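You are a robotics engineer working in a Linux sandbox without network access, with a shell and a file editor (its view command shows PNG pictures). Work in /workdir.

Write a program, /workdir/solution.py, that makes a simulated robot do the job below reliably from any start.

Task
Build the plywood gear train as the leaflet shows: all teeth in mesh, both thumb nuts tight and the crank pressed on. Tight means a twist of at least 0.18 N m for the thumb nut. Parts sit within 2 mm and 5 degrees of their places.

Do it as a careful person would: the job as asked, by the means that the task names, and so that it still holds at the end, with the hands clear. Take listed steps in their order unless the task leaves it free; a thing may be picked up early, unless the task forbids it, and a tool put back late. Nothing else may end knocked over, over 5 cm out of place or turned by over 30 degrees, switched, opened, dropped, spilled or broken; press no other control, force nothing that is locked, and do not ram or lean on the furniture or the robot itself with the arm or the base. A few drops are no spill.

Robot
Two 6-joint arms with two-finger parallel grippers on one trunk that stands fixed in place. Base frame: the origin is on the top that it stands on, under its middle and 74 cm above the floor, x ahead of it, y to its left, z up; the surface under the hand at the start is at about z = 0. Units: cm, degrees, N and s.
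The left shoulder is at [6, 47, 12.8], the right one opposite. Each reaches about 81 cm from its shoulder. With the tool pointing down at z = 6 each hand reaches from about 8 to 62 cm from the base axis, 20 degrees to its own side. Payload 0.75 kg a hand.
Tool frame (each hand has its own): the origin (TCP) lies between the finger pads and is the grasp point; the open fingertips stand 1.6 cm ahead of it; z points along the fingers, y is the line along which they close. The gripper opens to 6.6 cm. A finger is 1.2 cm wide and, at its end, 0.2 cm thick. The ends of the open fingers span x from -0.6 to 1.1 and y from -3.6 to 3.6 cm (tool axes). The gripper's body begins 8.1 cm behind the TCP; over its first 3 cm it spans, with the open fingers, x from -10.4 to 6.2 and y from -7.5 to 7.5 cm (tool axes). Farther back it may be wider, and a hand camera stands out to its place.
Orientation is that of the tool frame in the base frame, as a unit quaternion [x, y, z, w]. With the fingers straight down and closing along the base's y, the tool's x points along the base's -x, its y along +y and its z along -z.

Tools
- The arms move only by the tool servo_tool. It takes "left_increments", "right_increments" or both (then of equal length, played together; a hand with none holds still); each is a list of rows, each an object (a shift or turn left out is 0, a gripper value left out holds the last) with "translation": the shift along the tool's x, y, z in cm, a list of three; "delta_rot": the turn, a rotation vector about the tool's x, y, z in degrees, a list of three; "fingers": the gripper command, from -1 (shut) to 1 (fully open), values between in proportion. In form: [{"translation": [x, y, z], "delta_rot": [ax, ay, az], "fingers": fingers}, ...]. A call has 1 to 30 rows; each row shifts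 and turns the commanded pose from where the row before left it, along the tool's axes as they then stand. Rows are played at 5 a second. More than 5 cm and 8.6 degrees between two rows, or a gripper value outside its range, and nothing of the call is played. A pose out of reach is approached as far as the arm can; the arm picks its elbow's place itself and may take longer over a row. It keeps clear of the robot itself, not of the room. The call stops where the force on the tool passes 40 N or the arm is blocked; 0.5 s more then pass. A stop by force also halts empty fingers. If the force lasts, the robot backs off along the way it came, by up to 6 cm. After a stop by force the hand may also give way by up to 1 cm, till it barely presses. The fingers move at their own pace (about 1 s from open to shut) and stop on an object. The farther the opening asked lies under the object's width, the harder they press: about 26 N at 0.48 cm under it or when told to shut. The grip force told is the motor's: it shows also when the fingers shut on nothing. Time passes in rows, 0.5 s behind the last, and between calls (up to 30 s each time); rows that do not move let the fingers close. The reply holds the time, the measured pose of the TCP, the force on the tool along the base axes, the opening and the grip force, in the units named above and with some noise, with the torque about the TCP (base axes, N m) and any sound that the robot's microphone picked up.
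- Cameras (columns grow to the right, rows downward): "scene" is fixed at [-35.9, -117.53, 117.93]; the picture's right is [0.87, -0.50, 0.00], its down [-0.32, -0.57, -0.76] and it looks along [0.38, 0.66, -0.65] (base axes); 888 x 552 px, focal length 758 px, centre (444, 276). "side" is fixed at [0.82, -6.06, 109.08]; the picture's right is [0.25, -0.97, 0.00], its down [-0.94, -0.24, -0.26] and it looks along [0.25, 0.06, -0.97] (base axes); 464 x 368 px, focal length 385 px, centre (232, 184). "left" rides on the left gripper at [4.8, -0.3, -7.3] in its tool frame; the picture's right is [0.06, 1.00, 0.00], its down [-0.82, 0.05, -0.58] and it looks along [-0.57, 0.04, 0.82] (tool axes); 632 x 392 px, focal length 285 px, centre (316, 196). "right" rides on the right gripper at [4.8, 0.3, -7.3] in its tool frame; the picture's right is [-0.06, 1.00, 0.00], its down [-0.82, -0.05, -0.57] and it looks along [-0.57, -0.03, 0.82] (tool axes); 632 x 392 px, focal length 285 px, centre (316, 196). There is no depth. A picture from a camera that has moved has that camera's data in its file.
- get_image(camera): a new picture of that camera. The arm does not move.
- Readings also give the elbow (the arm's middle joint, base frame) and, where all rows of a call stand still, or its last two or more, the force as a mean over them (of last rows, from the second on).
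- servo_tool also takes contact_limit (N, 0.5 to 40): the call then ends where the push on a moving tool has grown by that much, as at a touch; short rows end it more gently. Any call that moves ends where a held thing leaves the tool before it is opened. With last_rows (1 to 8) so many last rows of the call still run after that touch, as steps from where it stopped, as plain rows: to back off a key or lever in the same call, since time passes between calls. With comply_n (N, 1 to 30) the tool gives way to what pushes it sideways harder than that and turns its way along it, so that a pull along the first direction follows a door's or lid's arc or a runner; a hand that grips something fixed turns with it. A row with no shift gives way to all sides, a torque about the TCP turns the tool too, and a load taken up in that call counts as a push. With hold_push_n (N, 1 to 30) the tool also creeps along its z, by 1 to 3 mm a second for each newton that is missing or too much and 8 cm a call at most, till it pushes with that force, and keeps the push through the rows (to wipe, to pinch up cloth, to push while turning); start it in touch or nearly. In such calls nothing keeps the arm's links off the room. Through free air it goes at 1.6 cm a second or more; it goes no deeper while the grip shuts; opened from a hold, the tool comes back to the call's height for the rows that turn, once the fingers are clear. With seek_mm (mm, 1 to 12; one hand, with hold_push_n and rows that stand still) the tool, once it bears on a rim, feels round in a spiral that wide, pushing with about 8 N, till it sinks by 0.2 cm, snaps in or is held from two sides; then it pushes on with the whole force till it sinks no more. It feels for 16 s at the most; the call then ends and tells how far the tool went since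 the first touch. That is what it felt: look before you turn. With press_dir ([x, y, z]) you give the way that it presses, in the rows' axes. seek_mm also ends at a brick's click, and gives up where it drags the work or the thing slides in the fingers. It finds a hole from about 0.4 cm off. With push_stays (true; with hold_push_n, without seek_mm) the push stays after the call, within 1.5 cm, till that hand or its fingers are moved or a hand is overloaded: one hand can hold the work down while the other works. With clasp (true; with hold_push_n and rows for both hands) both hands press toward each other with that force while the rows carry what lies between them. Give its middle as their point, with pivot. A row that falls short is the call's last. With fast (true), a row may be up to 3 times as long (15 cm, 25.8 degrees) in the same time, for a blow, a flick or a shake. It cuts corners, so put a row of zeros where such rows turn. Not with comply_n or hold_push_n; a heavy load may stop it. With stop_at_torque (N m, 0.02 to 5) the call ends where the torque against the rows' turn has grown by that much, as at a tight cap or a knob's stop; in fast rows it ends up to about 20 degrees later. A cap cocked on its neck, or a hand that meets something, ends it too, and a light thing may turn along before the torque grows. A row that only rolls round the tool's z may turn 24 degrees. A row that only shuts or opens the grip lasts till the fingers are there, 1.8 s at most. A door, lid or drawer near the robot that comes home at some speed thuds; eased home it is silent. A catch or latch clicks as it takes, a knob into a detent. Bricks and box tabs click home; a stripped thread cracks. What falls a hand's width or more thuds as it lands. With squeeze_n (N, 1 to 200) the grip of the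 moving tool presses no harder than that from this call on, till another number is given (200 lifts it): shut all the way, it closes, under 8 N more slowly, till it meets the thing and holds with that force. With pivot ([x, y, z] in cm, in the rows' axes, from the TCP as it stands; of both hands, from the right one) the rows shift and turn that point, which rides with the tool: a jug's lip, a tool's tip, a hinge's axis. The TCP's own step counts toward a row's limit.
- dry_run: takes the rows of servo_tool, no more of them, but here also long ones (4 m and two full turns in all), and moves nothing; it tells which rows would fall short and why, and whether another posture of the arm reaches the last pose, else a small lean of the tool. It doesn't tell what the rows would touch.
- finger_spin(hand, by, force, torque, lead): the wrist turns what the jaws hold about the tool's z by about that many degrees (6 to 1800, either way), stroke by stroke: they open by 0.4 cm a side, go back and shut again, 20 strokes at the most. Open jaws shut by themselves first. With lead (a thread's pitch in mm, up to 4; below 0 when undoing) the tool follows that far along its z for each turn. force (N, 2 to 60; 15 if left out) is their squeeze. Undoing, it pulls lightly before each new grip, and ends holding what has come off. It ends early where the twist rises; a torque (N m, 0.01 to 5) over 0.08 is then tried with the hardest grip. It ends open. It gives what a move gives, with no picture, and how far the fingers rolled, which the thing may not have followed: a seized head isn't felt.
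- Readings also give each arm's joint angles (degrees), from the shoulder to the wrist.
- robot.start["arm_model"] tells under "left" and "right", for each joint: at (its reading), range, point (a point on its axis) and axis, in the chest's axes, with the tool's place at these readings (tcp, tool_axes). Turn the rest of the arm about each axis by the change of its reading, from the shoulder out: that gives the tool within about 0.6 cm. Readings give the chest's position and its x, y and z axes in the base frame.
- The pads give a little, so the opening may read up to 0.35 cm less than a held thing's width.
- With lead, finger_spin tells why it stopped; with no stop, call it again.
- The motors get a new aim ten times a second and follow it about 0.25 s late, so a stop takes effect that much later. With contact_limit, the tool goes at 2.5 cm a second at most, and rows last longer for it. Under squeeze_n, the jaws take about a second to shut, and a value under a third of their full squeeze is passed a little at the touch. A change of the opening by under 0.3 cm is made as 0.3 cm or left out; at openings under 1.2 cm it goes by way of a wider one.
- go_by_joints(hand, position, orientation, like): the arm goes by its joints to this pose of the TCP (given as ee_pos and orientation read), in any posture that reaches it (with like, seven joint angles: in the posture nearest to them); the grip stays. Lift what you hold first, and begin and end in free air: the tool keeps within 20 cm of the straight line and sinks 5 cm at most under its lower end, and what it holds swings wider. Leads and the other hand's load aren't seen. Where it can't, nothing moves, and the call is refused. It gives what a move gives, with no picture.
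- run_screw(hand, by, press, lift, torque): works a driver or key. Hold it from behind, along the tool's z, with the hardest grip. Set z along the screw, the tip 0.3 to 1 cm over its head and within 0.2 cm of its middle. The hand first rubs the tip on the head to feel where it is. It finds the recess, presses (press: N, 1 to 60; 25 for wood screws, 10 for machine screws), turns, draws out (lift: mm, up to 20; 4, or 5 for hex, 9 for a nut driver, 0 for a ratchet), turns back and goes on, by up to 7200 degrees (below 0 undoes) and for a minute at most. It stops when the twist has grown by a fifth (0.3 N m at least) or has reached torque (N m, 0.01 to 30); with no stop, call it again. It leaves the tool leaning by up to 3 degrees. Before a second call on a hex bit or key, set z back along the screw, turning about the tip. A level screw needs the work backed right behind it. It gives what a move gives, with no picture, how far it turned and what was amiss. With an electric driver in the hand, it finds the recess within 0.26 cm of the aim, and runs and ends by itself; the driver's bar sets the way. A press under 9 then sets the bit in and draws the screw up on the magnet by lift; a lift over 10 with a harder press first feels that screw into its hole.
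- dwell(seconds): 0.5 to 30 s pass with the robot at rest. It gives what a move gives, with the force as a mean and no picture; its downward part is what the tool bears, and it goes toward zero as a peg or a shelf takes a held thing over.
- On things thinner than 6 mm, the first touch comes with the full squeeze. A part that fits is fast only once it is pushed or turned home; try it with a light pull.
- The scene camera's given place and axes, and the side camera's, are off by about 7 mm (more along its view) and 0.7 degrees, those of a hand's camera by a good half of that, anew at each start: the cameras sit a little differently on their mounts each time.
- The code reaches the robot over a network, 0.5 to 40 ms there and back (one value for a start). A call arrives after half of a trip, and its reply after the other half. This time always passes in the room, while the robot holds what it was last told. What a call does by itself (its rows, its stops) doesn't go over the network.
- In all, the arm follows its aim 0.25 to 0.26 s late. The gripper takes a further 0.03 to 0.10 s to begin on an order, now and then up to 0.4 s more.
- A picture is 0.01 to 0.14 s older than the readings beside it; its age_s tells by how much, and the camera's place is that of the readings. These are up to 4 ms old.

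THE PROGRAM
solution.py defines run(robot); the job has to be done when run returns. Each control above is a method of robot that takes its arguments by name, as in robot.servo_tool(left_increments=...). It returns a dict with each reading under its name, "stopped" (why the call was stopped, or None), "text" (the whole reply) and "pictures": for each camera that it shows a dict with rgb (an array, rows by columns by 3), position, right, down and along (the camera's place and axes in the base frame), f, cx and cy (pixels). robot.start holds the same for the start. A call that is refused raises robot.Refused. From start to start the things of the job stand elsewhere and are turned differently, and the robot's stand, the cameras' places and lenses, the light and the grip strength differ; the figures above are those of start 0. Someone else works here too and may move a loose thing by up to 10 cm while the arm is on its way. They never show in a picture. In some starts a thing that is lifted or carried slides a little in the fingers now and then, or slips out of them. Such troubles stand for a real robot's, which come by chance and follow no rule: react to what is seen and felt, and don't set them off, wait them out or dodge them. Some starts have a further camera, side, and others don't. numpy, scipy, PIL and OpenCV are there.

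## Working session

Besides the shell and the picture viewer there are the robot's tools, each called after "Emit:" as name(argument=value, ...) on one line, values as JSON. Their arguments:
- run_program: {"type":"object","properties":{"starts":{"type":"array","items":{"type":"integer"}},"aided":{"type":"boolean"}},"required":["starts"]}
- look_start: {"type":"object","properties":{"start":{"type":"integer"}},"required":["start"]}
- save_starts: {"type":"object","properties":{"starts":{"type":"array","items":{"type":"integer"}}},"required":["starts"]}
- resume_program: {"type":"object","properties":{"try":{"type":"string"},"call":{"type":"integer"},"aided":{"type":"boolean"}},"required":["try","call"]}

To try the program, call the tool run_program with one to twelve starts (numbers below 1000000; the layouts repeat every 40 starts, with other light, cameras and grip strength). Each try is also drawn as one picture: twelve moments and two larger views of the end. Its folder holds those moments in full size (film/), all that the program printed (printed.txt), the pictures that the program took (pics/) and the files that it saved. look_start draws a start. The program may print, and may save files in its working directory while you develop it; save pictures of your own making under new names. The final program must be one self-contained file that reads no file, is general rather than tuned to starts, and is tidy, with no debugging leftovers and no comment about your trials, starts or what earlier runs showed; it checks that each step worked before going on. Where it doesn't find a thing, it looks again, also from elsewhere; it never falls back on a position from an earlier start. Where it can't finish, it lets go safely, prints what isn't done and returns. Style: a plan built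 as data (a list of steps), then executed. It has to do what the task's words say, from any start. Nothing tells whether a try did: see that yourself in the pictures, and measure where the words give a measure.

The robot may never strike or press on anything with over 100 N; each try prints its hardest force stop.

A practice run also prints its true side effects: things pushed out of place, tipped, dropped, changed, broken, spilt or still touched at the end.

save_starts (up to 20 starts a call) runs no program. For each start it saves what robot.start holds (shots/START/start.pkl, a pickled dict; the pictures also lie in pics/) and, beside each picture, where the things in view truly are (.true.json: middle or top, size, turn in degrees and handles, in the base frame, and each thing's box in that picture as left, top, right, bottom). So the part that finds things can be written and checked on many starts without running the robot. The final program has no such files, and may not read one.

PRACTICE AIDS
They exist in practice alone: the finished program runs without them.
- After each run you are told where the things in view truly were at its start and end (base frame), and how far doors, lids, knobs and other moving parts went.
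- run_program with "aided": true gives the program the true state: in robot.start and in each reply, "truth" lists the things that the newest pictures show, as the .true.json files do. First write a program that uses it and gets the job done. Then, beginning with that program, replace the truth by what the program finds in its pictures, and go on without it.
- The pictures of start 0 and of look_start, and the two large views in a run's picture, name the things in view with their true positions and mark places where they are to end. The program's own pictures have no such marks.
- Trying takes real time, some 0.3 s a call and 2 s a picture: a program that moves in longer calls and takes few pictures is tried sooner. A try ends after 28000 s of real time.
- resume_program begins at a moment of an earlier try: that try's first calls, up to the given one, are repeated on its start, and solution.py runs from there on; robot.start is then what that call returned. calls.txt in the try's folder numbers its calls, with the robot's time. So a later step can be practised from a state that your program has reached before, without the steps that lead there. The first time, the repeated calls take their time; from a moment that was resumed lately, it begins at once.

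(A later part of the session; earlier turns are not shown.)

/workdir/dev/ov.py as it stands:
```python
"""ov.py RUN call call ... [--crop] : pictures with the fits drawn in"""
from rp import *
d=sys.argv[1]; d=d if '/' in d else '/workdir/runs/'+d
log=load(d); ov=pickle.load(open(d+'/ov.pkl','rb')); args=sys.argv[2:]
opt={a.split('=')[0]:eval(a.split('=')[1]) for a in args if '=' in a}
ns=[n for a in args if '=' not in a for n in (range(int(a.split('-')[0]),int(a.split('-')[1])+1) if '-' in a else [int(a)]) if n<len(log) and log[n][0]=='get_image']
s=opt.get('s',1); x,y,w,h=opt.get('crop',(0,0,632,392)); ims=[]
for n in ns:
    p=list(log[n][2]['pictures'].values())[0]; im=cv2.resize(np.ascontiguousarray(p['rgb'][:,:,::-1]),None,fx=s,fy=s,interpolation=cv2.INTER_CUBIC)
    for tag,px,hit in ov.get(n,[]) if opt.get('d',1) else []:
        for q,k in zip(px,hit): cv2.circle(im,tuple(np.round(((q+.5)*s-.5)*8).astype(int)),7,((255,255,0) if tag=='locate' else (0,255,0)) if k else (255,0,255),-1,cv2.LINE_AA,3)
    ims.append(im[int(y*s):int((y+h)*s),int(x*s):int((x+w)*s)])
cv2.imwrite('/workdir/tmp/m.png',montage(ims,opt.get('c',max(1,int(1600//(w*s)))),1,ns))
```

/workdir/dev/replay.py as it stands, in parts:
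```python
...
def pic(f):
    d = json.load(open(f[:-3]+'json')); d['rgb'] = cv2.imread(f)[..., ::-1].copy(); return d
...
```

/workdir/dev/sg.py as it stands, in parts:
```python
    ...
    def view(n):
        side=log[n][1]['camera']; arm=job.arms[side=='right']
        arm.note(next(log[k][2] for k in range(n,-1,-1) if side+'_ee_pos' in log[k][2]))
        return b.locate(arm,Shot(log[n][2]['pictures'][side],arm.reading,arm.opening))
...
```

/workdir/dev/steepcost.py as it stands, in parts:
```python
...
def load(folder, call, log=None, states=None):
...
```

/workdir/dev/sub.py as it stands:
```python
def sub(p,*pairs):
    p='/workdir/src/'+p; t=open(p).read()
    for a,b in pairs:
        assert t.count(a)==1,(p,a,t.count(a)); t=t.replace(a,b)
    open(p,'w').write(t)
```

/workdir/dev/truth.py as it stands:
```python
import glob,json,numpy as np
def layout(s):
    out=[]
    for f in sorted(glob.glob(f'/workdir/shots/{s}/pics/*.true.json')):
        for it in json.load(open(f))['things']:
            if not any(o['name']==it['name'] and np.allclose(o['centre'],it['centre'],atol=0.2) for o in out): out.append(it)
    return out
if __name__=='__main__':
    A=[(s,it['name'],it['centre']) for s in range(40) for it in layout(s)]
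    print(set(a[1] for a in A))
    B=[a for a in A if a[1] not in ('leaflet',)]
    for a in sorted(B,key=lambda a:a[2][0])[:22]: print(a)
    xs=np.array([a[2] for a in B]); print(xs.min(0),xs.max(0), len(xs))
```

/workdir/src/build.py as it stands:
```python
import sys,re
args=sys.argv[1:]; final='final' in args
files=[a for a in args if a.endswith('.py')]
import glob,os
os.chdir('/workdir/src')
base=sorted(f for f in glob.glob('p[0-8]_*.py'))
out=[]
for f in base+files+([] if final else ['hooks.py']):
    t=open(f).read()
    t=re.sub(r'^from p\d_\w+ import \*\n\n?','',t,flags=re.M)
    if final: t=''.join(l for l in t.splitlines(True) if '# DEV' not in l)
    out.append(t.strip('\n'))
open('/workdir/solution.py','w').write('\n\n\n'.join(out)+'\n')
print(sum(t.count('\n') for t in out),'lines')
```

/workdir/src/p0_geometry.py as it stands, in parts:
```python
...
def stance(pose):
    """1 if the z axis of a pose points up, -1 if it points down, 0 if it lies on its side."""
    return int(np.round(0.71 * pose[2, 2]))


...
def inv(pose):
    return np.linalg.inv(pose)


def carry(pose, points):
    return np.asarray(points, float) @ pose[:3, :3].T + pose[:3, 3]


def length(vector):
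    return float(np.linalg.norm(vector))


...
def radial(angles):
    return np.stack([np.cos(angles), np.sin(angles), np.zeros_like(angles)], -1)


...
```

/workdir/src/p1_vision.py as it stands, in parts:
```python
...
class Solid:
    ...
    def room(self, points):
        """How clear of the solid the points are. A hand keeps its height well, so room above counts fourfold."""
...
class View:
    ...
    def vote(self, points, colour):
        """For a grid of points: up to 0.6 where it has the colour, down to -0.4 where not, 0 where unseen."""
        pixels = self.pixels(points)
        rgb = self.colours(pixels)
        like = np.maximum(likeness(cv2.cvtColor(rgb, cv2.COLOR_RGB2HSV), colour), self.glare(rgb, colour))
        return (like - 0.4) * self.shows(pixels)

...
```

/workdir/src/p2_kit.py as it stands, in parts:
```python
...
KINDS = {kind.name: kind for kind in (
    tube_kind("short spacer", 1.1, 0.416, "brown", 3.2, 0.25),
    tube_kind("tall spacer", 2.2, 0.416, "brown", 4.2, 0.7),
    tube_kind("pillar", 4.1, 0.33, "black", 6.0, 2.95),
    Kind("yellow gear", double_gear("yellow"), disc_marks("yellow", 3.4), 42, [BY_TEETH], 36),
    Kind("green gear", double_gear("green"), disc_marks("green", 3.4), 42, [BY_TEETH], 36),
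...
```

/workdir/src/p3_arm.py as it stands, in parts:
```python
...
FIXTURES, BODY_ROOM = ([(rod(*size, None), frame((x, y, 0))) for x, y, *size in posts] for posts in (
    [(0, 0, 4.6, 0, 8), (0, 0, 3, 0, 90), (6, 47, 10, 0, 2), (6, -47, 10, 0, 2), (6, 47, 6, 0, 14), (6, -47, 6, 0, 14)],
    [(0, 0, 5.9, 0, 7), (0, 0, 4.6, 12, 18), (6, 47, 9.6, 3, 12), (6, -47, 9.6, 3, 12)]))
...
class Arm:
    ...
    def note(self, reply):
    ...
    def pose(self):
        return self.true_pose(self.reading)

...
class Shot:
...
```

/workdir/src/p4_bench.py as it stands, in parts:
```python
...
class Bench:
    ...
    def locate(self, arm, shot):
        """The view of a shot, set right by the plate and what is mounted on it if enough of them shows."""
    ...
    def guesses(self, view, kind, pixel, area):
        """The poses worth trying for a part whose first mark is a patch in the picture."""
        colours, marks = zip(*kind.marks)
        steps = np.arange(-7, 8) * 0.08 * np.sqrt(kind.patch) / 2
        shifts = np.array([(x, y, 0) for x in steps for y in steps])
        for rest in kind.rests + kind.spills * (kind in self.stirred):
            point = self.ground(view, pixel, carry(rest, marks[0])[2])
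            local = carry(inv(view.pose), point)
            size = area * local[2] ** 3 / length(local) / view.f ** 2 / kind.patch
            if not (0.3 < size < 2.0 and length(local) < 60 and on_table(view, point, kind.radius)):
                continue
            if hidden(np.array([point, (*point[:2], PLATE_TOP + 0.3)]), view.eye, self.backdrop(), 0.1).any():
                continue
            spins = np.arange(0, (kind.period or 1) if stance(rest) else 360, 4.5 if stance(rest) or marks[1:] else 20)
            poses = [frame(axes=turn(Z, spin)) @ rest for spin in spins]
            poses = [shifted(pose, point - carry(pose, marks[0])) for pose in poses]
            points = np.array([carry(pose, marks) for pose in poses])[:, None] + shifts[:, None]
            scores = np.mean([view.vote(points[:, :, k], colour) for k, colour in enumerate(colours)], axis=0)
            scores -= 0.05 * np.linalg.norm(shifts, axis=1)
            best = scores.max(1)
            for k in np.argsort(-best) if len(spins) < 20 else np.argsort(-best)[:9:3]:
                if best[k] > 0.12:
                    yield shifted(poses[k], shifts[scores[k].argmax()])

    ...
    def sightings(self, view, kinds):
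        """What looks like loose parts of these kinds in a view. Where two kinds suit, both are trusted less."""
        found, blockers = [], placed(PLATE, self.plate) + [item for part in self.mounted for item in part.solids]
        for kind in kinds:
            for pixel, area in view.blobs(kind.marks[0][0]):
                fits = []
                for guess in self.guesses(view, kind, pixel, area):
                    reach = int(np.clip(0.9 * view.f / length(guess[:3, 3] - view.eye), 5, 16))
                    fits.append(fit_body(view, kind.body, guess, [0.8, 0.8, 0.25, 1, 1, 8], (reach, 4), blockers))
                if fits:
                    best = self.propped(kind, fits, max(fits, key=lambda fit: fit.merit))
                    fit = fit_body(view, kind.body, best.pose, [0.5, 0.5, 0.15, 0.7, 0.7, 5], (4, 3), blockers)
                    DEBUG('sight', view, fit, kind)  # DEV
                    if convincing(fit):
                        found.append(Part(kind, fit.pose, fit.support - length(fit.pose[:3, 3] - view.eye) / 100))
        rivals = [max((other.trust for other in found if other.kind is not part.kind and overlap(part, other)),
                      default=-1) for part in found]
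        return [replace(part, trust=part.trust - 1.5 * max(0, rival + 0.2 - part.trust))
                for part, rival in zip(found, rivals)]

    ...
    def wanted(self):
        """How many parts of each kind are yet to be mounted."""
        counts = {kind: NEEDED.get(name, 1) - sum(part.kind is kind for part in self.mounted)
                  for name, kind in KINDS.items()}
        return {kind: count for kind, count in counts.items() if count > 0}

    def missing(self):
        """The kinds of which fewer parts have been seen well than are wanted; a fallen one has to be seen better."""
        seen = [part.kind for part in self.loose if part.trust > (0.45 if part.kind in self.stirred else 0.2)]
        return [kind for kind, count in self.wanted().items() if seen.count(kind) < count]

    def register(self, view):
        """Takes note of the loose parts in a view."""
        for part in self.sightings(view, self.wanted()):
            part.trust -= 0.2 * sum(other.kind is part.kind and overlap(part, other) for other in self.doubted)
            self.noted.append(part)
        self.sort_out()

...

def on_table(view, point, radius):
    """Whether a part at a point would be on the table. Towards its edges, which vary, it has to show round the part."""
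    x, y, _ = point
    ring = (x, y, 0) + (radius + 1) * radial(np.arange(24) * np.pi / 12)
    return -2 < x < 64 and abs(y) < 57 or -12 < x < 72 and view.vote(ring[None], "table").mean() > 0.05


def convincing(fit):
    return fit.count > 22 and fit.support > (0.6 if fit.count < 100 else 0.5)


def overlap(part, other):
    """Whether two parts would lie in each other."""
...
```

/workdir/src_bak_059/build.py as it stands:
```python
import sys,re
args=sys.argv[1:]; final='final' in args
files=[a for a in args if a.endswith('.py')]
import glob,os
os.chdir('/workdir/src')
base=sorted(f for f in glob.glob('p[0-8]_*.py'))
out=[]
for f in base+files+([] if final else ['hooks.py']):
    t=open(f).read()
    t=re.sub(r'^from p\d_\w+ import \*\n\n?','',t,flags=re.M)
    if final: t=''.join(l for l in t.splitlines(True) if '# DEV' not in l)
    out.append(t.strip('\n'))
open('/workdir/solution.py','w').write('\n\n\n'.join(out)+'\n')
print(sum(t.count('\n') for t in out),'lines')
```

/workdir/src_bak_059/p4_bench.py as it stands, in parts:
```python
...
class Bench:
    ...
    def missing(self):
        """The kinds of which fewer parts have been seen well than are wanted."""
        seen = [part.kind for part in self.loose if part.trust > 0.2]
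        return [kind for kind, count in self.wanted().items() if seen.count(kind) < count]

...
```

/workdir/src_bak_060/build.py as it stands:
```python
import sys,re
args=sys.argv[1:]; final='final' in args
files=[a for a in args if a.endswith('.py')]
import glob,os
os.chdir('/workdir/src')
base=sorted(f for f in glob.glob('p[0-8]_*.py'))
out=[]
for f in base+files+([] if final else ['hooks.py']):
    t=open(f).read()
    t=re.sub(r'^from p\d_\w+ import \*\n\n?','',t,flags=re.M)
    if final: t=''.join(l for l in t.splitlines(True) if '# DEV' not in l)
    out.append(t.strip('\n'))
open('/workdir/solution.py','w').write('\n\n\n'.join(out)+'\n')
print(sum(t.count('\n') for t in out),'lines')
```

```bash
cd /workdir; for s in 289 218 168 117 224 275; do echo == $s; grep -E 'MOVED|TROUBLE|search|twisted|RETRY|Traceback' runs/060_start$s/dbg.txt | sed -E 's/^\[[0-9]+ [0-9]+s\] +//' | awk '/^MOVED/{printf "%s%s:", (n++?" | ":""), $2; next} /^TROUBLE/{printf (/no longer/?" T":" T(" $0 ")"); next} /^search/{printf "s"; next} /^twisted/{printf " tw%s", $2; next} {printf " R"}'; echo; done
```

```text
== 289
short: T | tall: T Tssssssssssssssssssssssssssssss | blue: Tssssssssssssssssssssssssssssss | red: T | pillar: T | pillar: T | thumb: tw0.25 | thumb: T tw0.27 | crank: T
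== 218
sssssssssssssssssssshort: T | tall: T | blue: Tssssssssssssssssssssssssssssss | red: T | pillar: T | pillar: T | thumb: T Tssssssssssssssss tw0.29 | thumb: T tw0.29 | crank: T
== 168
short: Tssss | tall: T | blue: Tssssssssssssssssssssssssssssss | red: T | pillar: Tsssssssss | pillar: T T(TROUBLE no way was found to bring the pillar)sssssssss T(TROUBLE no way was found to bring the pillar)ssssssssssssssss | thumb: T tw0.23 | thumb: T T(TROUBLE the hand did not get hold of the thumb nut) tw0.29 | crank: T
== 117
ssshort: T | tall: T | blue: Tssssssssssssssssssssssssssssss | red: Tssssssssssssssssssssssssssssss | pillar: | pillar: T | thumb: T Ts tw0.29 | thumb: T tw0.24 | crank: T
== 224
short: T | tall: T | blue: T | red: T | pillar: T | pillar: T | thumb: Tss T tw0.3 | thumb: T tw0.3 | crank: Tssssssssssssssssssssssssssssss
== 275
short: T | tall: T | blue: T | red: T | pillar: | pillar: T | thumb: Tsssssssssss Tsssssssssssss tw0.35 | thumb: T tw0.34 | crank: T
```

```bash
cd /workdir; grep -nE 'MOVED|TROUBLE|transfer|STATE' runs/060_start168/dbg.txt | sed -n '/MOVED pillar/,$p' | cut -c1-150 | head -48; python - <<'EOF'
import pickle,numpy as np,sys
sys.path.insert(0,'src')
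from p6_job import *
np.set_printoptions(precision=1,suppress=True)
S=pickle.load(open('runs/060_start168/states.pkl','rb'))
for c in sorted(S):
    s=pickle.loads(S[c])
    if s['label'].startswith('mount mount the pillar'):
        print(c,s['label'][-10:],'loose',[(stance(p[1]),p[1][:3,3].round(1).tolist(),round(float(p[2]),2)) for p in s['loose'] if p[0]=='pillar'],'noted',[(stance(p[1]),p[1][:3,3].round(1).tolist(),round(float(p[2]),2)) for p in s['noted'] if p[0]=='pillar'][:8])
EOF
```

```text
246:[262 348s] MOVED pillar [16.39  5.87] [15.21 15.7 ]
247:[262 348s] STATE 262 mount mount the pillar on the left stud
248:[262 348s] transfer pillar 1 [15.2 15.7 -0.1] left 0 2.0 0.6 True
251:[265 358s] TROUBLE the pillar is no longer where it was
272:[297 414s] STATE 297 mount mount the pillar on the left stud
273:[297 414s] transfer pillar 1 [16.4  5.9 -0.1] left 0 2.0 0.6 True
283:[306 426s] STATE 306 place mount the pillar on the left stud
297:[318 438s] MOVED pillar [13.1  40.23] [ 9.1 31.1]
298:[318 438s] STATE 318 mount mount the pillar on the right stud
299:[318 438s] transfer pillar 0 [ 9.1 31.1  1.7] left -30 2.0 10.6 False
301:[320 444s] TROUBLE the pillar is no longer where it was
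303:[327 452s] STATE 327 mount mount the pillar on the right stud
304:[327 452s] TROUBLE no way was found to bring the pillar
322:[353 499s] STATE 353 mount mount the pillar on the right stud
323:[353 499s] TROUBLE no way was found to bring the pillar
356:[399 590s] STATE 399 mount mount the pillar on the right stud
357:[399 590s] transfer pillar 1 [ 18.9 -31.5  -0.2] right 10 2.0 1.7 True
365:[406 599s] STATE 406 place mount the pillar on the right stud
379:[418 613s] STATE 418 mount mount the bridge on the studs
380:[418 613s] transfer bridge 1 [41.  -0.4  1.4] right 20 2.4 3.8 True
386:[424 620s] STATE 424 place mount the bridge on the studs
412:[445 642s] MOVED thumb nut [ 22.39 -11.98] [16.59 -5.57]
413:[445 642s] STATE 445 mount mount the thumb nut on the left stud
414:[445 642s] transfer thumb nut 1 [16.6 -5.6 -0.1] left 0 2.75 1.6 True
416:[448 654s] TROUBLE the thumb nut is no longer where it was
418:[455 661s] STATE 455 mount mount the thumb nut on the left stud
419:[455 661s] transfer thumb nut 1 [ 22.3 -12.   -0.2] right 0 2.75 0.7 False
427:[467 686s] STATE 467 mount mount the thumb nut on the left stud
428:[467 686s] transfer thumb nut 1 [14.1  3.   0. ] left 0 2.75 0.6 True
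437:[477 704s] STATE 477 place mount the thumb nut on the left stud
450:[488 720s] STATE 488 tighten tighten the thumb nut on the left stud
481:[542 834s] MOVED thumb nut [  3.96 -31.17] [ 12.84 -35.2 ]
482:[542 834s] STATE 542 mount mount the thumb nut on the right stud
483:[542 834s] transfer thumb nut 1 [ 12.8 -35.2  -0.1] right -30 2.75 3.9 False
485:[545 842s] TROUBLE the thumb nut is no longer where it was
487:[552 850s] STATE 552 mount mount the thumb nut on the right stud
488:[552 850s] transfer thumb nut 0 [-12.5 -15.4   2.2] right 20 2.75 3.4 False
490:[554 856s] STATE 554 mount mount the thumb nut on the right stud
491:[554 856s] transfer thumb nut 0 [-12.5 -16.2   1.1] right -22 2.75 8.7 False
497:[561 866s] TROUBLE the hand did not get hold of the thumb nut
499:[572 888s] STATE 572 mount mount the thumb nut on the right stud
500:[572 888s] transfer thumb nut 1 [  3.5 -31.4   0. ] right -12 2.75 2.1 False
506:[583 906s] STATE 583 mount mount the thumb nut on the right stud
507:[583 906s] transfer thumb nut 1 [ 28.9 -11.9   0. ] right 0 2.75 0.7 True
514:[590 913s] STATE 590 place mount the thumb nut on the right stud
527:[601 928s] STATE 601 tighten tighten the thumb nut on the right stud
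560:[657 1043s] MOVED crank [34.29 -8.79] [ 40.79 -15.74]
561:[657 1043s] STATE 657 mount mount the crank on the shaft
262  left stud loose [(1, [15.2, 15.7, -0.1], 0.9), (1, [18.8, -31.9, -0.2], 0.36)] noted [(1, [18.9, -32.1, -0.3], 0.21), (1, [18.8, -31.6, -0.4], 0.33), (1, [18.8, -31.5, -0.3], 0.33), (1, [19.1, -31.5, -0.3], 0.33), (1, [18.9, -32.2, -0.3], 0.33), (1, [18.9, -32.1, -0.3], 0.25), (1, [18.9, -32.1, -0.3], 0.21), (1, [19.0, -32.1, -0.4], 0.27)]
297  left stud loose [(1, [16.4, 5.9, -0.1], 0.64), (0, [13.1, 40.2, 1.7], 0.46)] noted [(1, [18.9, -32.1, -0.3], 0.21), (1, [18.8, -31.6, -0.4], 0.33), (1, [18.8, -31.5, -0.3], 0.33), (1, [19.1, -31.5, -0.3], 0.33), (1, [18.9, -32.2, -0.3], 0.33), (1, [18.9, -32.1, -0.3], 0.25), (1, [18.9, -32.1, -0.3], 0.21), (1, [19.0, -32.1, -0.4], 0.27)]
318 right stud loose [(0, [9.1, 31.1, 1.7], 0.9)] noted [(1, [18.9, -32.1, -0.3], 0.21), (1, [18.8, -31.6, -0.4], 0.33), (1, [18.8, -31.5, -0.3], 0.33), (1, [19.1, -31.5, -0.3], 0.33), (1, [18.9, -32.2, -0.3], 0.33), (1, [18.9, -32.1, -0.3], 0.25), (1, [18.9, -32.1, -0.3], 0.21), (1, [19.0, -32.1, -0.4], 0.27)]
327 right stud loose [(0, [-5.2, 45.7, 1.0], 0.46)] noted [(1, [18.9, -32.1, -0.3], 0.21), (1, [18.8, -31.6, -0.4], 0.33), (1, [18.8, -31.5, -0.3], 0.33), (1, [19.1, -31.5, -0.3], 0.33), (1, [18.9, -32.2, -0.3], 0.33), (1, [18.9, -32.1, -0.3], 0.25), (1, [18.9, -32.1, -0.3], 0.21), (1, [19.0, -32.1, -0.4], 0.27)]
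353 right stud loose [(0, [12.6, 40.1, 1.2], 0.47)] noted [(1, [18.9, -32.1, -0.3], 0.21), (1, [18.8, -31.6, -0.4], 0.33), (1, [18.8, -31.5, -0.3], 0.33), (1, [19.1, -31.5, -0.3], 0.33), (1, [18.9, -32.2, -0.3], 0.33), (1, [18.9, -32.1, -0.3], 0.25), (1, [18.9, -32.1, -0.3], 0.21), (1, [19.0, -32.1, -0.4], 0.27)]
399 right stud loose [(1, [18.9, -31.5, -0.2], 0.52)] noted [(1, [18.9, -32.1, -0.3], 0.21), (1, [18.8, -31.6, -0.4], 0.33), (1, [18.8, -31.5, -0.3], 0.33), (1, [19.1, -31.5, -0.3], 0.33), (1, [18.9, -32.2, -0.3], 0.33), (1, [18.9, -32.1, -0.3], 0.25), (1, [18.9, -32.1, -0.3], 0.21), (1, [19.0, -32.1, -0.4], 0.27)]
```

```bash
cd /workdir; sed -n '/^\[545 /,/^\[562 /p' runs/060_start168/dbg.txt | cut -c1-150; ls runs/060_start168/pics | grep png | awk -F_ '$1>=540 && $1<=565' | tr '\n' ' '; cd dev; python ov.py 060_start168 551-561 s=0.7 c=3
```

```text
[545 842s]   refit 1 0 0.0 [0. 0. 0. 0. 0. 0.] [ 12.84 -35.2   -0.13]
[545 842s] TROUBLE the thumb nut is no longer where it was
[552 850s]   locate 187 0.58 [-0.02 -0.38  0.26  0.17  0.54 -0.1 ] [ 0.2  -0.12  0.17]
[552 850s] STATE 552 mount mount the thumb nut on the right stud
[552 850s] transfer thumb nut 0 [-12.5 -15.4   2.2] right 20 2.75 3.4 False
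[554 856s]   refit 0 83 0.72 [  0.05  -0.74  -1.08  -7.92 -38.7   -0.29] [-12.48 -16.19   1.07]
[554 856s] STATE 554 mount mount the thumb nut on the right stud
[554 856s] transfer thumb nut 0 [-12.5 -16.2   1.1] right -22 2.75 8.7 False
[556 859s]   refit 0 85 0.73 [-0.85 -0.42  0.12 10.93  5.9   2.81] [-13.32 -16.6    1.19]
[558 861s]   refit 0 76 0.6 [-0.48  0.58 -0.16 -5.95 -1.91  0.3 ] [-13.8  -16.02   1.02]
[558 861s]   settle 0.819 [ 0.5  -0.64  0.21 -0.11  0.38  0.16]
[559 863s]   settle 0.141 [ 0.04 -0.13 -0.04 -0.07  0.14  0.38]
[560 865s]   closed 0.0 2.75
[561 866s] TROUBLE the hand did not get hold of the thumb nut
[572 888s]   locate 94 0.73 [-0.12 -0.04  0.11  0.35  0.5  -0.09] [-0.39  0.22]
[572 888s] STATE 572 mount mount the thumb nut on the right stud
[572 888s] transfer thumb nut 1 [  3.5 -31.4   0. ] right -12 2.75 2.1 False
[574 892s]   refit 1 92 1.0 [ 0.22  0.1  -0.14  1.2  -0.3   0.46] [  3.72 -31.31  -0.11]
[576 895s]   refit 1 90 0.94 [ 0.01 -0.02  0.11 -0.33  0.38 -0.13] [  3.73 -31.33  -0.  ]
[576 895s]   settle 0.089 [-0.02  0.07 -0.06  0.18  0.21  0.11]
[577 897s]   closed 2.7 2.75
[580 902s]   hold 75 0.91 [-0.01 -0.01  0.04 -0.06 -0.27 -0.3 ]
[583 906s] STATE 583 mount mount the thumb nut on the right stud
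[583 906s] transfer thumb nut 1 [ 28.9 -11.9   0. ] right 0 2.75 0.7 True
[585 907s]   locate 51 0.96 [ 0.02 -0.   -0.03  0.02 -0.01  0.06] []
[585 907s]   refit 1 92 0.96 [-0.04 -0.04 -0.06  0.54 -0.31  0.87] [ 28.84 -11.92  -0.06]
[587 910s]   refit 1 96 1.0 [ 0.02 -0.06  0.08 -0.41 -0.12 -0.97] [ 28.86 -11.98   0.02]
[587 910s]   settle 0.2 [-0.1   0.17 -0.11 -0.07 -0.    1.41]
[588 911s]   settle 0.127 [-0.08  0.07 -0.12 -0.15  0.2   0.29]
[589 912s]   closed 2.7 2.75
[590 913s] STATE 590 place mount the thumb nut on the right stud
[592 916s]   hold 78 0.96 [ 0.04 -0.01 -0.02  0.03 -0.27  0.06]
[592 916s]   locate 593 0.81 [ 0.06 -0.03  0.05  0.1   0.09 -0.  ] [-0.81 -0.47 -0.24]
[594 917s]   hold 76 0.93 [ 0.01 -0.    0.    0.04  0.45  0.16]
[594 917s]   locate 594 0.82 [ 0.04 -0.01  0.02  0.04  0.07  0.06] [-0.7   0.21 -0.15]
[594 917s]   settle 0.101 [-0.    0.04  0.31 -0.46 -0.05 -0.05]
[595 918s]   settle 0.065 [-0.01  0.06  0.01 -0.06 -0.14 -0.04]
[596 920s]   sink -0.12 [ 0.03 -0.06] [-3.9 -9.8 -0.3] dip
[597 920s]   hold 75 0.93 [ 0.01  0.   -0.02  0.03 -0.41 -0.09]
[597 920s]   locate 552 0.83 [-0.01 -0.02 -0.02  0.   -0.03  0.09] [0.86]
[597 920s]   level 0.4 5.33
[601 928s]   locate 190 0.73 [ 0.19 -0.04 -0.07  0.71  0.13  0.1 ] []
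[601 928s]   inspect 92 0.96 [ 0.03 -0.07  0.46  0.39  0.09  4.6 ]
[601 928s] STATE 601 tighten tighten the thumb nut on the right stud
[604 932s]   locate 544 0.83 [ 0.05  0.12 -0.04  0.76  0.45 -0.15] [-0.7   0.35  0.65  0.65]
[605 934s]   settle 0.062 [ 0.05  0.01  0.01  0.06 -0.24  0.33]
[606 935s]   settle 0.07 [ 0.   -0.07  0.02 -0.11 -0.03  0.24]
[609 945s]   stroke 0.78 0.16 0.12 149 2.64 33.0 False
[611 949s]   settle 0.117 [-0.02 -0.11 -0.03 -0.22 -0.06  0.  ]
[614 960s]   stroke 0.79 0.2 0.14 149 2.67 33.2 False
[616 964s]   settle 0.128 [ 0.07  0.06  0.07  0.19 -0.65 -0.  ]
[619 976s]   stroke 0.82 0.17 0.14 149 2.67 33.0 False
[621 980s]   settle 0.159 [ 0.09  0.01  0.12 -0.12 -0.86 -0.  ]
[622 981s]   settle 0.249 [-0.22  0.06  0.11  0.11  0.03  0.84]
[623 982s]   settle 0.155 [-0.08  0.02  0.15  0.17 -0.19  0.47]
[626 989s]   stroke 0.77 0.2 0.13 150 2.67 32.9 False
[628 993s]   settle 0.247 [ 0.1   0.07  0.22  0.39 -0.6  -0.  ]
[629 994s]   settle 0.136 [ 0.08  0.03  0.1   0.23 -0.41  0.33]
[632 1002s]   stroke 0.55 0.13 0.13 150 2.67 33.1 False
[634 1006s]   settle 0.157 [ 0.07 -0.12  0.07 -0.16 -0.28 -0.  ]
[635 1007s]   settle 0.099 [ 0.03 -0.08  0.06 -0.08 -0.14  0.36]
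[638 1018s]   stroke 0.49 0.16 0.12 150 2.67 33.3 False
[640 1023s]   settle 0.171 [ 0.06 -0.16  0.02 -0.07  0.23 -0.  ]
[641 1024s]   settle 0.213 [ 0.05 -0.2   0.02 -0.26  0.05 -0.22]
[642 1025s]   settle 0.102 [ 0.09 -0.03  0.05  0.21  0.06 -0.22]
[645 1031s] STOPPED servo_tool stopped in row 17 (right hand): the torque grew by the amount asked; the commanded pose is now the measured one
[645 1031s]   stroke 0.52 -0.28 0.12 27 2.67 33.4 True
[647 1034s]   settle 0.072 [0.04 0.05 0.01 0.38 0.04 0.  ]
[650 1037s]    twist 0.31 -152.6 2.67
[651 1038s]    twist 0.34 -148.4 2.67
[652 1039s]    twist 0.39 -144.5 2.67
[653 1040s]    twist 0.42 -140.5 2.67
[654 1041s]    twist 0.47 -136.9 2.67
[654 1041s]   twisted 0.29 0.12565627195513118
[657 1043s]   locate 629 0.83 [-0.01 -0.03 -0.02  0.19 -0.05 -0.09] [-0.34 -0.35 -0.18  1.18]
[657 1043s]   inspect 76 0.79 [ 0.04 -0.05  0.03  0.07 -0.07  2.67]
[657 1043s] MOVED crank [34.29 -8.79] [ 40.79 -15.74]
[657 1043s] STATE 657 mount mount the crank on the shaft
[657 1043s] transfer crank 0 [ 40.8 -15.7   1. ] right -22 4.7 8.2 False
[659 1046s]   refit 0 0 0.0 [0. 0. 0. 0. 0. 0.] [ 40.79 -15.74   0.97]
[659 1046s] TROUBLE the crank is no longer where it was
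[666 1057s]   locate 143 0.78 [ 0.11 -0.    0.01  0.09  0.38  0.04] [-2.85 -3.35  2.21]
[668 1062s] STATE 668 mount mount the crank on the shaft
[668 1062s] transfer crank 0 [34.3 -8.7  0.9] right 40 4.7 7.6 False
[670 1068s]   locate 133 0.77 [ 0.27 -0.25  0.05  0.11  0.21  0.17] [0.2]
[670 1068s]   refit 0 139 0.94 [-0.06 -0.05  0.22 -0.04  1.18  0.29] [34.26 -8.78  1.15]
[672 1070s]   refit 0 111 0.79 [-0.03 -0.09  0.06 -0.34 -0.51 -1.45] [34.23 -8.87  1.21]
[672 1070s]   settle 0.237 [-0.1   0.19 -0.08  0.01 -0.18  1.58]
[673 1072s]   settle 0.14 [ 0.13  0.03  0.08 -0.12 -0.09  0.19]
[674 1073s]   closed 4.53 4.7
[677 1079s]   hold 115 0.9 [-0.11 -0.02 -0.06 -0.46  0.42  0.44]
[680 1083s] STATE 680 mount mount the crank on the shaft
[680 1083s] transfer crank 1 [11.1 -6.2  0. ] left 0 2.4 4.4 True
[683 1094s]   refit 1 143 0.94 [-0.08  0.09  0.    0.11 -0.09 -4.94] [11.02 -6.07  0.  ]
[685 1096s]   refit 1 143 0.87 [-0.04 -0.02  0.07 -0.18 -0.19 -0.03] [10.98 -6.09  0.07]
[685 1096s]   settle 0.298 [ 0.28  0.07 -0.13  0.38  0.09  0.25]
[686 1098s]   settle 0.31 [ 0.28  0.09 -0.16  0.35 -0.02  0.24]
[687 1098s]   settle 0.238 [ 0.18  0.13 -0.15  0.27  0.13  0.24]
[688 1099s]   settle 0.1 [-0.02 -0.07 -0.09 -0.23  0.05 -0.13]
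[689 1100s]   closed 2.29 2.4
[690 1102s] STATE 690 place mount the crank on the shaft
[692 1105s]   hold 114 0.82 [ 0.    0.01  0.01 -0.06  0.1   5.07]
[692 1105s]   locate 407 0.76 [ 0.05  0.01  0.05 -0.01  0.41 -0.22] [ 0.58 -0.13  0.46 -0.21]
[694 1106s]   hold 117 0.84 [ 0.03 -0.   -0.03  0.24  0.84 -0.02]
[694 1106s]   locate 379 0.7 [ 0.04  0.02  0.05 -0.16  0.39 -0.09] [0.13 0.18 0.54 0.68]
[694 1106s]   settle 0.139 [-0.05  0.06  0.22  1.08  0.54 -0.38]
[695 1107s]   settle 0.084 [-0.    0.07 -0.06  0.27  0.05  0.3 ]
[696 1109s]   sink -0.02 [-0.    0.06] [-1.   1.3  3. ] dip
[697 1109s]   hold 117 0.84 [-0.   -0.   -0.02  0.09 -0.78  0.2 ]
[697 1109s]   locate 374 0.74 [ 0.01  0.01 -0.01 -0.21  0.3   0.09] [ 0.32 -0.98  0.2   0.81]
[697 1109s]   level 0.6 3.8
[699 1111s]   sink -0.09 [0.02 0.02] [ 1.8 -0.7 10.5]
[702 1113s]   locate 582 0.74 [ 0.02 -0.01  0.04 -0.01  0.19  0.16] [-0.2  -0.76  1.52]
[702 1113s]   inspect 149 0.94 [0.03 0.03 0.16 0.21 0.33 0.28]
[702 1113s] STATE 702 press press the crank on the shaft
[702 1113s]   settle 0.606 [-0.11  0.16  0.58 -0.28 -0.61  0.  ]
[703 1114s]   settle 0.219 [ 0.05 -0.09  0.19 -0.6  -0.3  -0.02]
[705 1115s]   locate 484 0.77 [-0.01  0.01 -0.01 -0.07  0.13 -0.11] [-0.19 -0.4  -0.8 ]
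[705 1115s]   settle 0.328 [ 0.08 -0.16  0.86 -0.69 -0.36 -0.03]
[706 1116s]   settle 0.149 [ 0.07 -0.1   0.22 -0.38 -0.17 -0.07]
[707 1117s]   settle 0.158 [-0.01  0.13 -0.14  0.64  0.27  0.02]
[708 1118s]   settle 0.081 [-0.    0.07  0.03  0.25  0.17 -0.06]
[710 1120s]   on hub [0.28 0.12 1.34] [-0.1 -1.2  8.2] 1.58
[711 1123s]   press 15 [0.28 0.13 1.33] [-0.4 -0.9 16.8] 1.58 
[712 1125s] HEARD {'heard': 'snap'}
[712 1125s]   press 22 [0.28 0.11 1.26] [-2.2  2.6 25.7] 1.58 snap
[714 1126s]   locate 481 0.78 [ 0.01 -0.01  0.01  0.17  0.19 -0.04] [0.28 0.12 0.37]
[714 1126s]   inspect 130 0.88 [ 0.    0.03  0.07  0.4   0.22 -0.04]
[714 1126s]   askew 0.2
[720 1135s] END cpu 131
```

View /workdir/tmp/m.png

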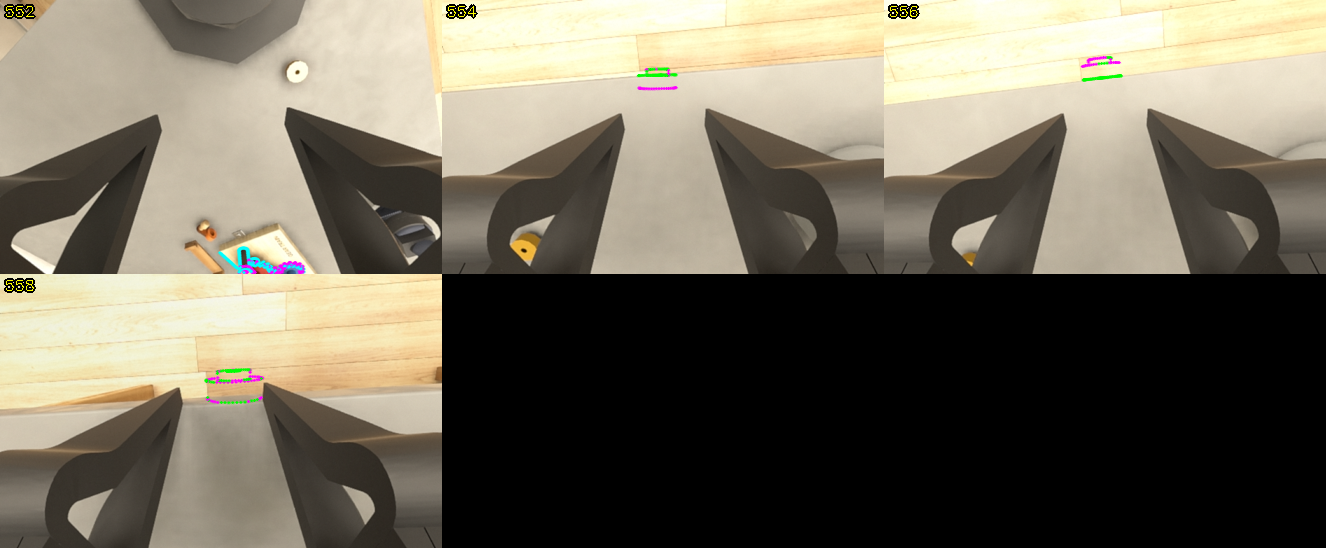

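```bash
cd /workdir/dev; python - <<'EOF'
from sub import sub
import re
t=open('/workdir/src/p4_bench.py').read()
old=t[t.index('def on_table('):t.index('def convincing(fit):')]
sub('p4_bench.py',
("""            if not (0.3 < size < 2.0 and length(local) < 60 and on_table(view, point, kind.radius)):
""", """            if not (0.3 < size < 2.0 and -12 < point[0] < 72 and abs(point[1]) < 68 and length(local) < 60):
"""),
(old,
'''def on_table(view, kind, pose):
    """Whether a part would lie on the table, clear of the robot. Towards its edges the table has to show all round."""
    points = carry(pose, kind.points)
    if any(solid.room(carry(inv(place), points)).min() < -0.3 for solid, place in FIXTURES):
        return False
    x, y, _ = middle = points.mean(0)
    ring = (x, y, 0) + (np.linalg.norm(points - middle, axis=1).max() + 0.8) * radial(np.arange(24) * np.pi / 12)
    return -2 < x < 64 and abs(y) < 58 or view.vote(ring[None], "table").mean() > 0.3


'''),
("""                    if convincing(fit):
                        found""", """                    if convincing(fit) and on_table(view, kind, fit.pose):
                        found"""),
('''have been seen well than are wanted; a fallen one has to be seen better."""''', '''have been seen well than are wanted."""'''),
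("""part.trust > (0.45 if part.kind in self.stirred else 0.2)]""", """part.trust > 0.2]"""),
('''        """Takes note of the loose parts in a view."""
        for part in self.sightings(view, self.wanted()):
            part.trust -= 0.2 * sum(other.kind is part.kind and overlap(part, other) for other in self.doubted)
''',
'''        """Takes note of the loose parts in a view. One that seems to have fallen has to be seen the better."""
        for part in self.sightings(view, self.wanted()):
            part.trust -= 0.25 * (stance(part.pose) not in map(stance, part.kind.rests))
            part.trust -= 0.2 * sum(other.kind is part.kind and overlap(part, other) for other in self.doubted)
'''))
EOF
cd /workdir; awk 'length>120 && !/# DEV/' src/p[0-8]*.py; grep -n "def stance" -A6 src/p0_geometry.py
cat > dev/ghost.py <<'EOF'
"""Sightings in the search pictures of dev runs, with the logged state before each."""
import sys
sys.path.insert(0,'/workdir/dev')
from steepcost import *
from replay import pic
from truth import layout
for folder in sorted(sum((glob.glob(f'/workdir/runs/{r}*') for r in sys.argv[1:]), [])):
    log = pickle.load(open(f'{folder}/log.pkl','rb')); states = pickle.load(open(f'{folder}/states.pkl','rb'))
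    fs = [f for f in sorted(glob.glob(folder+'/pics/*.png')) if '/000_' not in f]
    calls = [k for k, l in enumerate(log) if l[0] == 'get_image']; assert len(fs) == len(calls)
    true = layout(int(folder.split('start')[1]) % 40); ghosts, good = [], []
    for f, call in zip(fs, calls):
        earlier = [c for c in states if c < call]
        p = pic(f)
        if not earlier or p['position'][2] < 25: continue
        s = pickle.loads(states[max(earlier)])
        if not s['label'].startswith('mount'): continue
        job = load(folder, max(earlier), log, states); b = job.bench; arm = job.arms['right' in f]
        arm.note(next(l[2] for l in log[call::-1] if 'left_ee_pos' in l[2]))
        kind = next(k for n, k in KINDS.items() if 'the '+n in s['label'])
        if not kind.spills: continue
        b.stirred = {kind}; b.noted = []; b.wanted = lambda: {kind: 2}
        b.register(b.locate(arm, Shot(p, arm.reading, arm.opening)))
        for q in b.noted:
            real = any(kind.name in it['name'] and length(np.array(it['centre'][:2]) - q.pose[:2,3]) < 3 for it in true)
            (good if real else ghosts).append((call, kind.name, stance(q.pose), q.pose[:3,3].round(0).tolist(), round(float(q.trust),2)))
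    print(folder[-12:], len(good), 'good, trust', np.percentile([g[-1] for g in good],[10,50,90]).round(2).tolist(), len(ghosts), 'ghosts; strong:', [g for g in ghosts if g[-1] > 0.15], flush=True)
EOF
timeout 570 python dev/ghost.py 060
```

```text
60:def stance(pose):
61-    """1 if the z axis of a pose points up, -1 if it points down, 0 if it lies on its side."""
62-    return int(np.round(0.71 * pose[2, 2]))
63-
64-
65-def levelled(pose):
66-    """The nearest pose whose z axis is exactly vertical or horizontal."""
060_start117 15 good, trust [0.48, 0.56, 0.68] 3 ghosts; strong: [(403, 'thumb nut', 0, [41.0, -16.0, 4.0], 0.32)]
060_start168 22 good, trust [0.25, 0.52, 0.62] 10 ghosts; strong: [(35, 'short spacer', 1, [40.0, 20.0, 0.0], 0.42), (37, 'short spacer', 1, [40.0, 20.0, 0.0], 0.44), (37, 'short spacer', 0, [34.0, -9.0, 1.0], 0.18), (39, 'short spacer', 0, [39.0, 5.0, 1.0], 0.25), (39, 'short spacer', 0, [34.0, -9.0, 1.0], 0.2)]
060_start218 13 good, trust [0.43, 0.6, 0.65] 16 ghosts; strong: [(70, 'short spacer', 1, [22.0, -7.0, 0.0], 0.5), (72, 'short spacer', 1, [22.0, -7.0, 0.0], 0.67), (441, 'thumb nut', 1, [22.0, 5.0, -0.0], 0.63), (445, 'thumb nut', 1, [22.0, 6.0, -0.0], 0.64), (447, 'thumb nut', 1, [22.0, 5.0, -0.0], 0.42), (447, 'thumb nut', 1, [22.0, 5.0, -0.0], 0.42), (449, 'thumb nut', 1, [22.0, 5.0, 0.0], 0.45), (449, 'thumb nut', 1, [22.0, 5.0, 0.0], 0.45), (451, 'thumb nut', 1, [22.0, 6.0, 0.0], 0.5), (451, 'thumb nut', 1, [22.0, 6.0, 0.0], 0.5), (453, 'thumb nut', 1, [22.0, 5.0, 0.0], 0.62), (463, 'thumb nut', 1, [22.0, 5.0, -0.0], 0.55), (465, 'thumb nut', 1, [22.0, 6.0, -0.0], 0.58), (467, 'thumb nut', 1, [22.0, 5.0, -0.0], 0.54), (469, 'thumb nut', 1, [22.0, 5.0, -0.0], 0.53)]
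060_start224 19 good, trust [0.24, 0.58, 0.62] 5 ghosts; strong: [(32, 'short spacer', 1, [8.0, 3.0, 0.0], 0.29), (304, 'thumb nut', 0, [35.0, -18.0, 3.0], 0.18)]
060_start275 28 good, trust [0.46, 0.54, 0.63] 3 ghosts; strong: []
060_start289 7 good, trust [0.5, 0.58, 0.61] 3 ghosts; strong: []
```

```bash
cd /workdir; python src/build.py x_drop.py; rm -rf src_bak_061; cp -r src src_bak_061
```

```text
2102 lines
```

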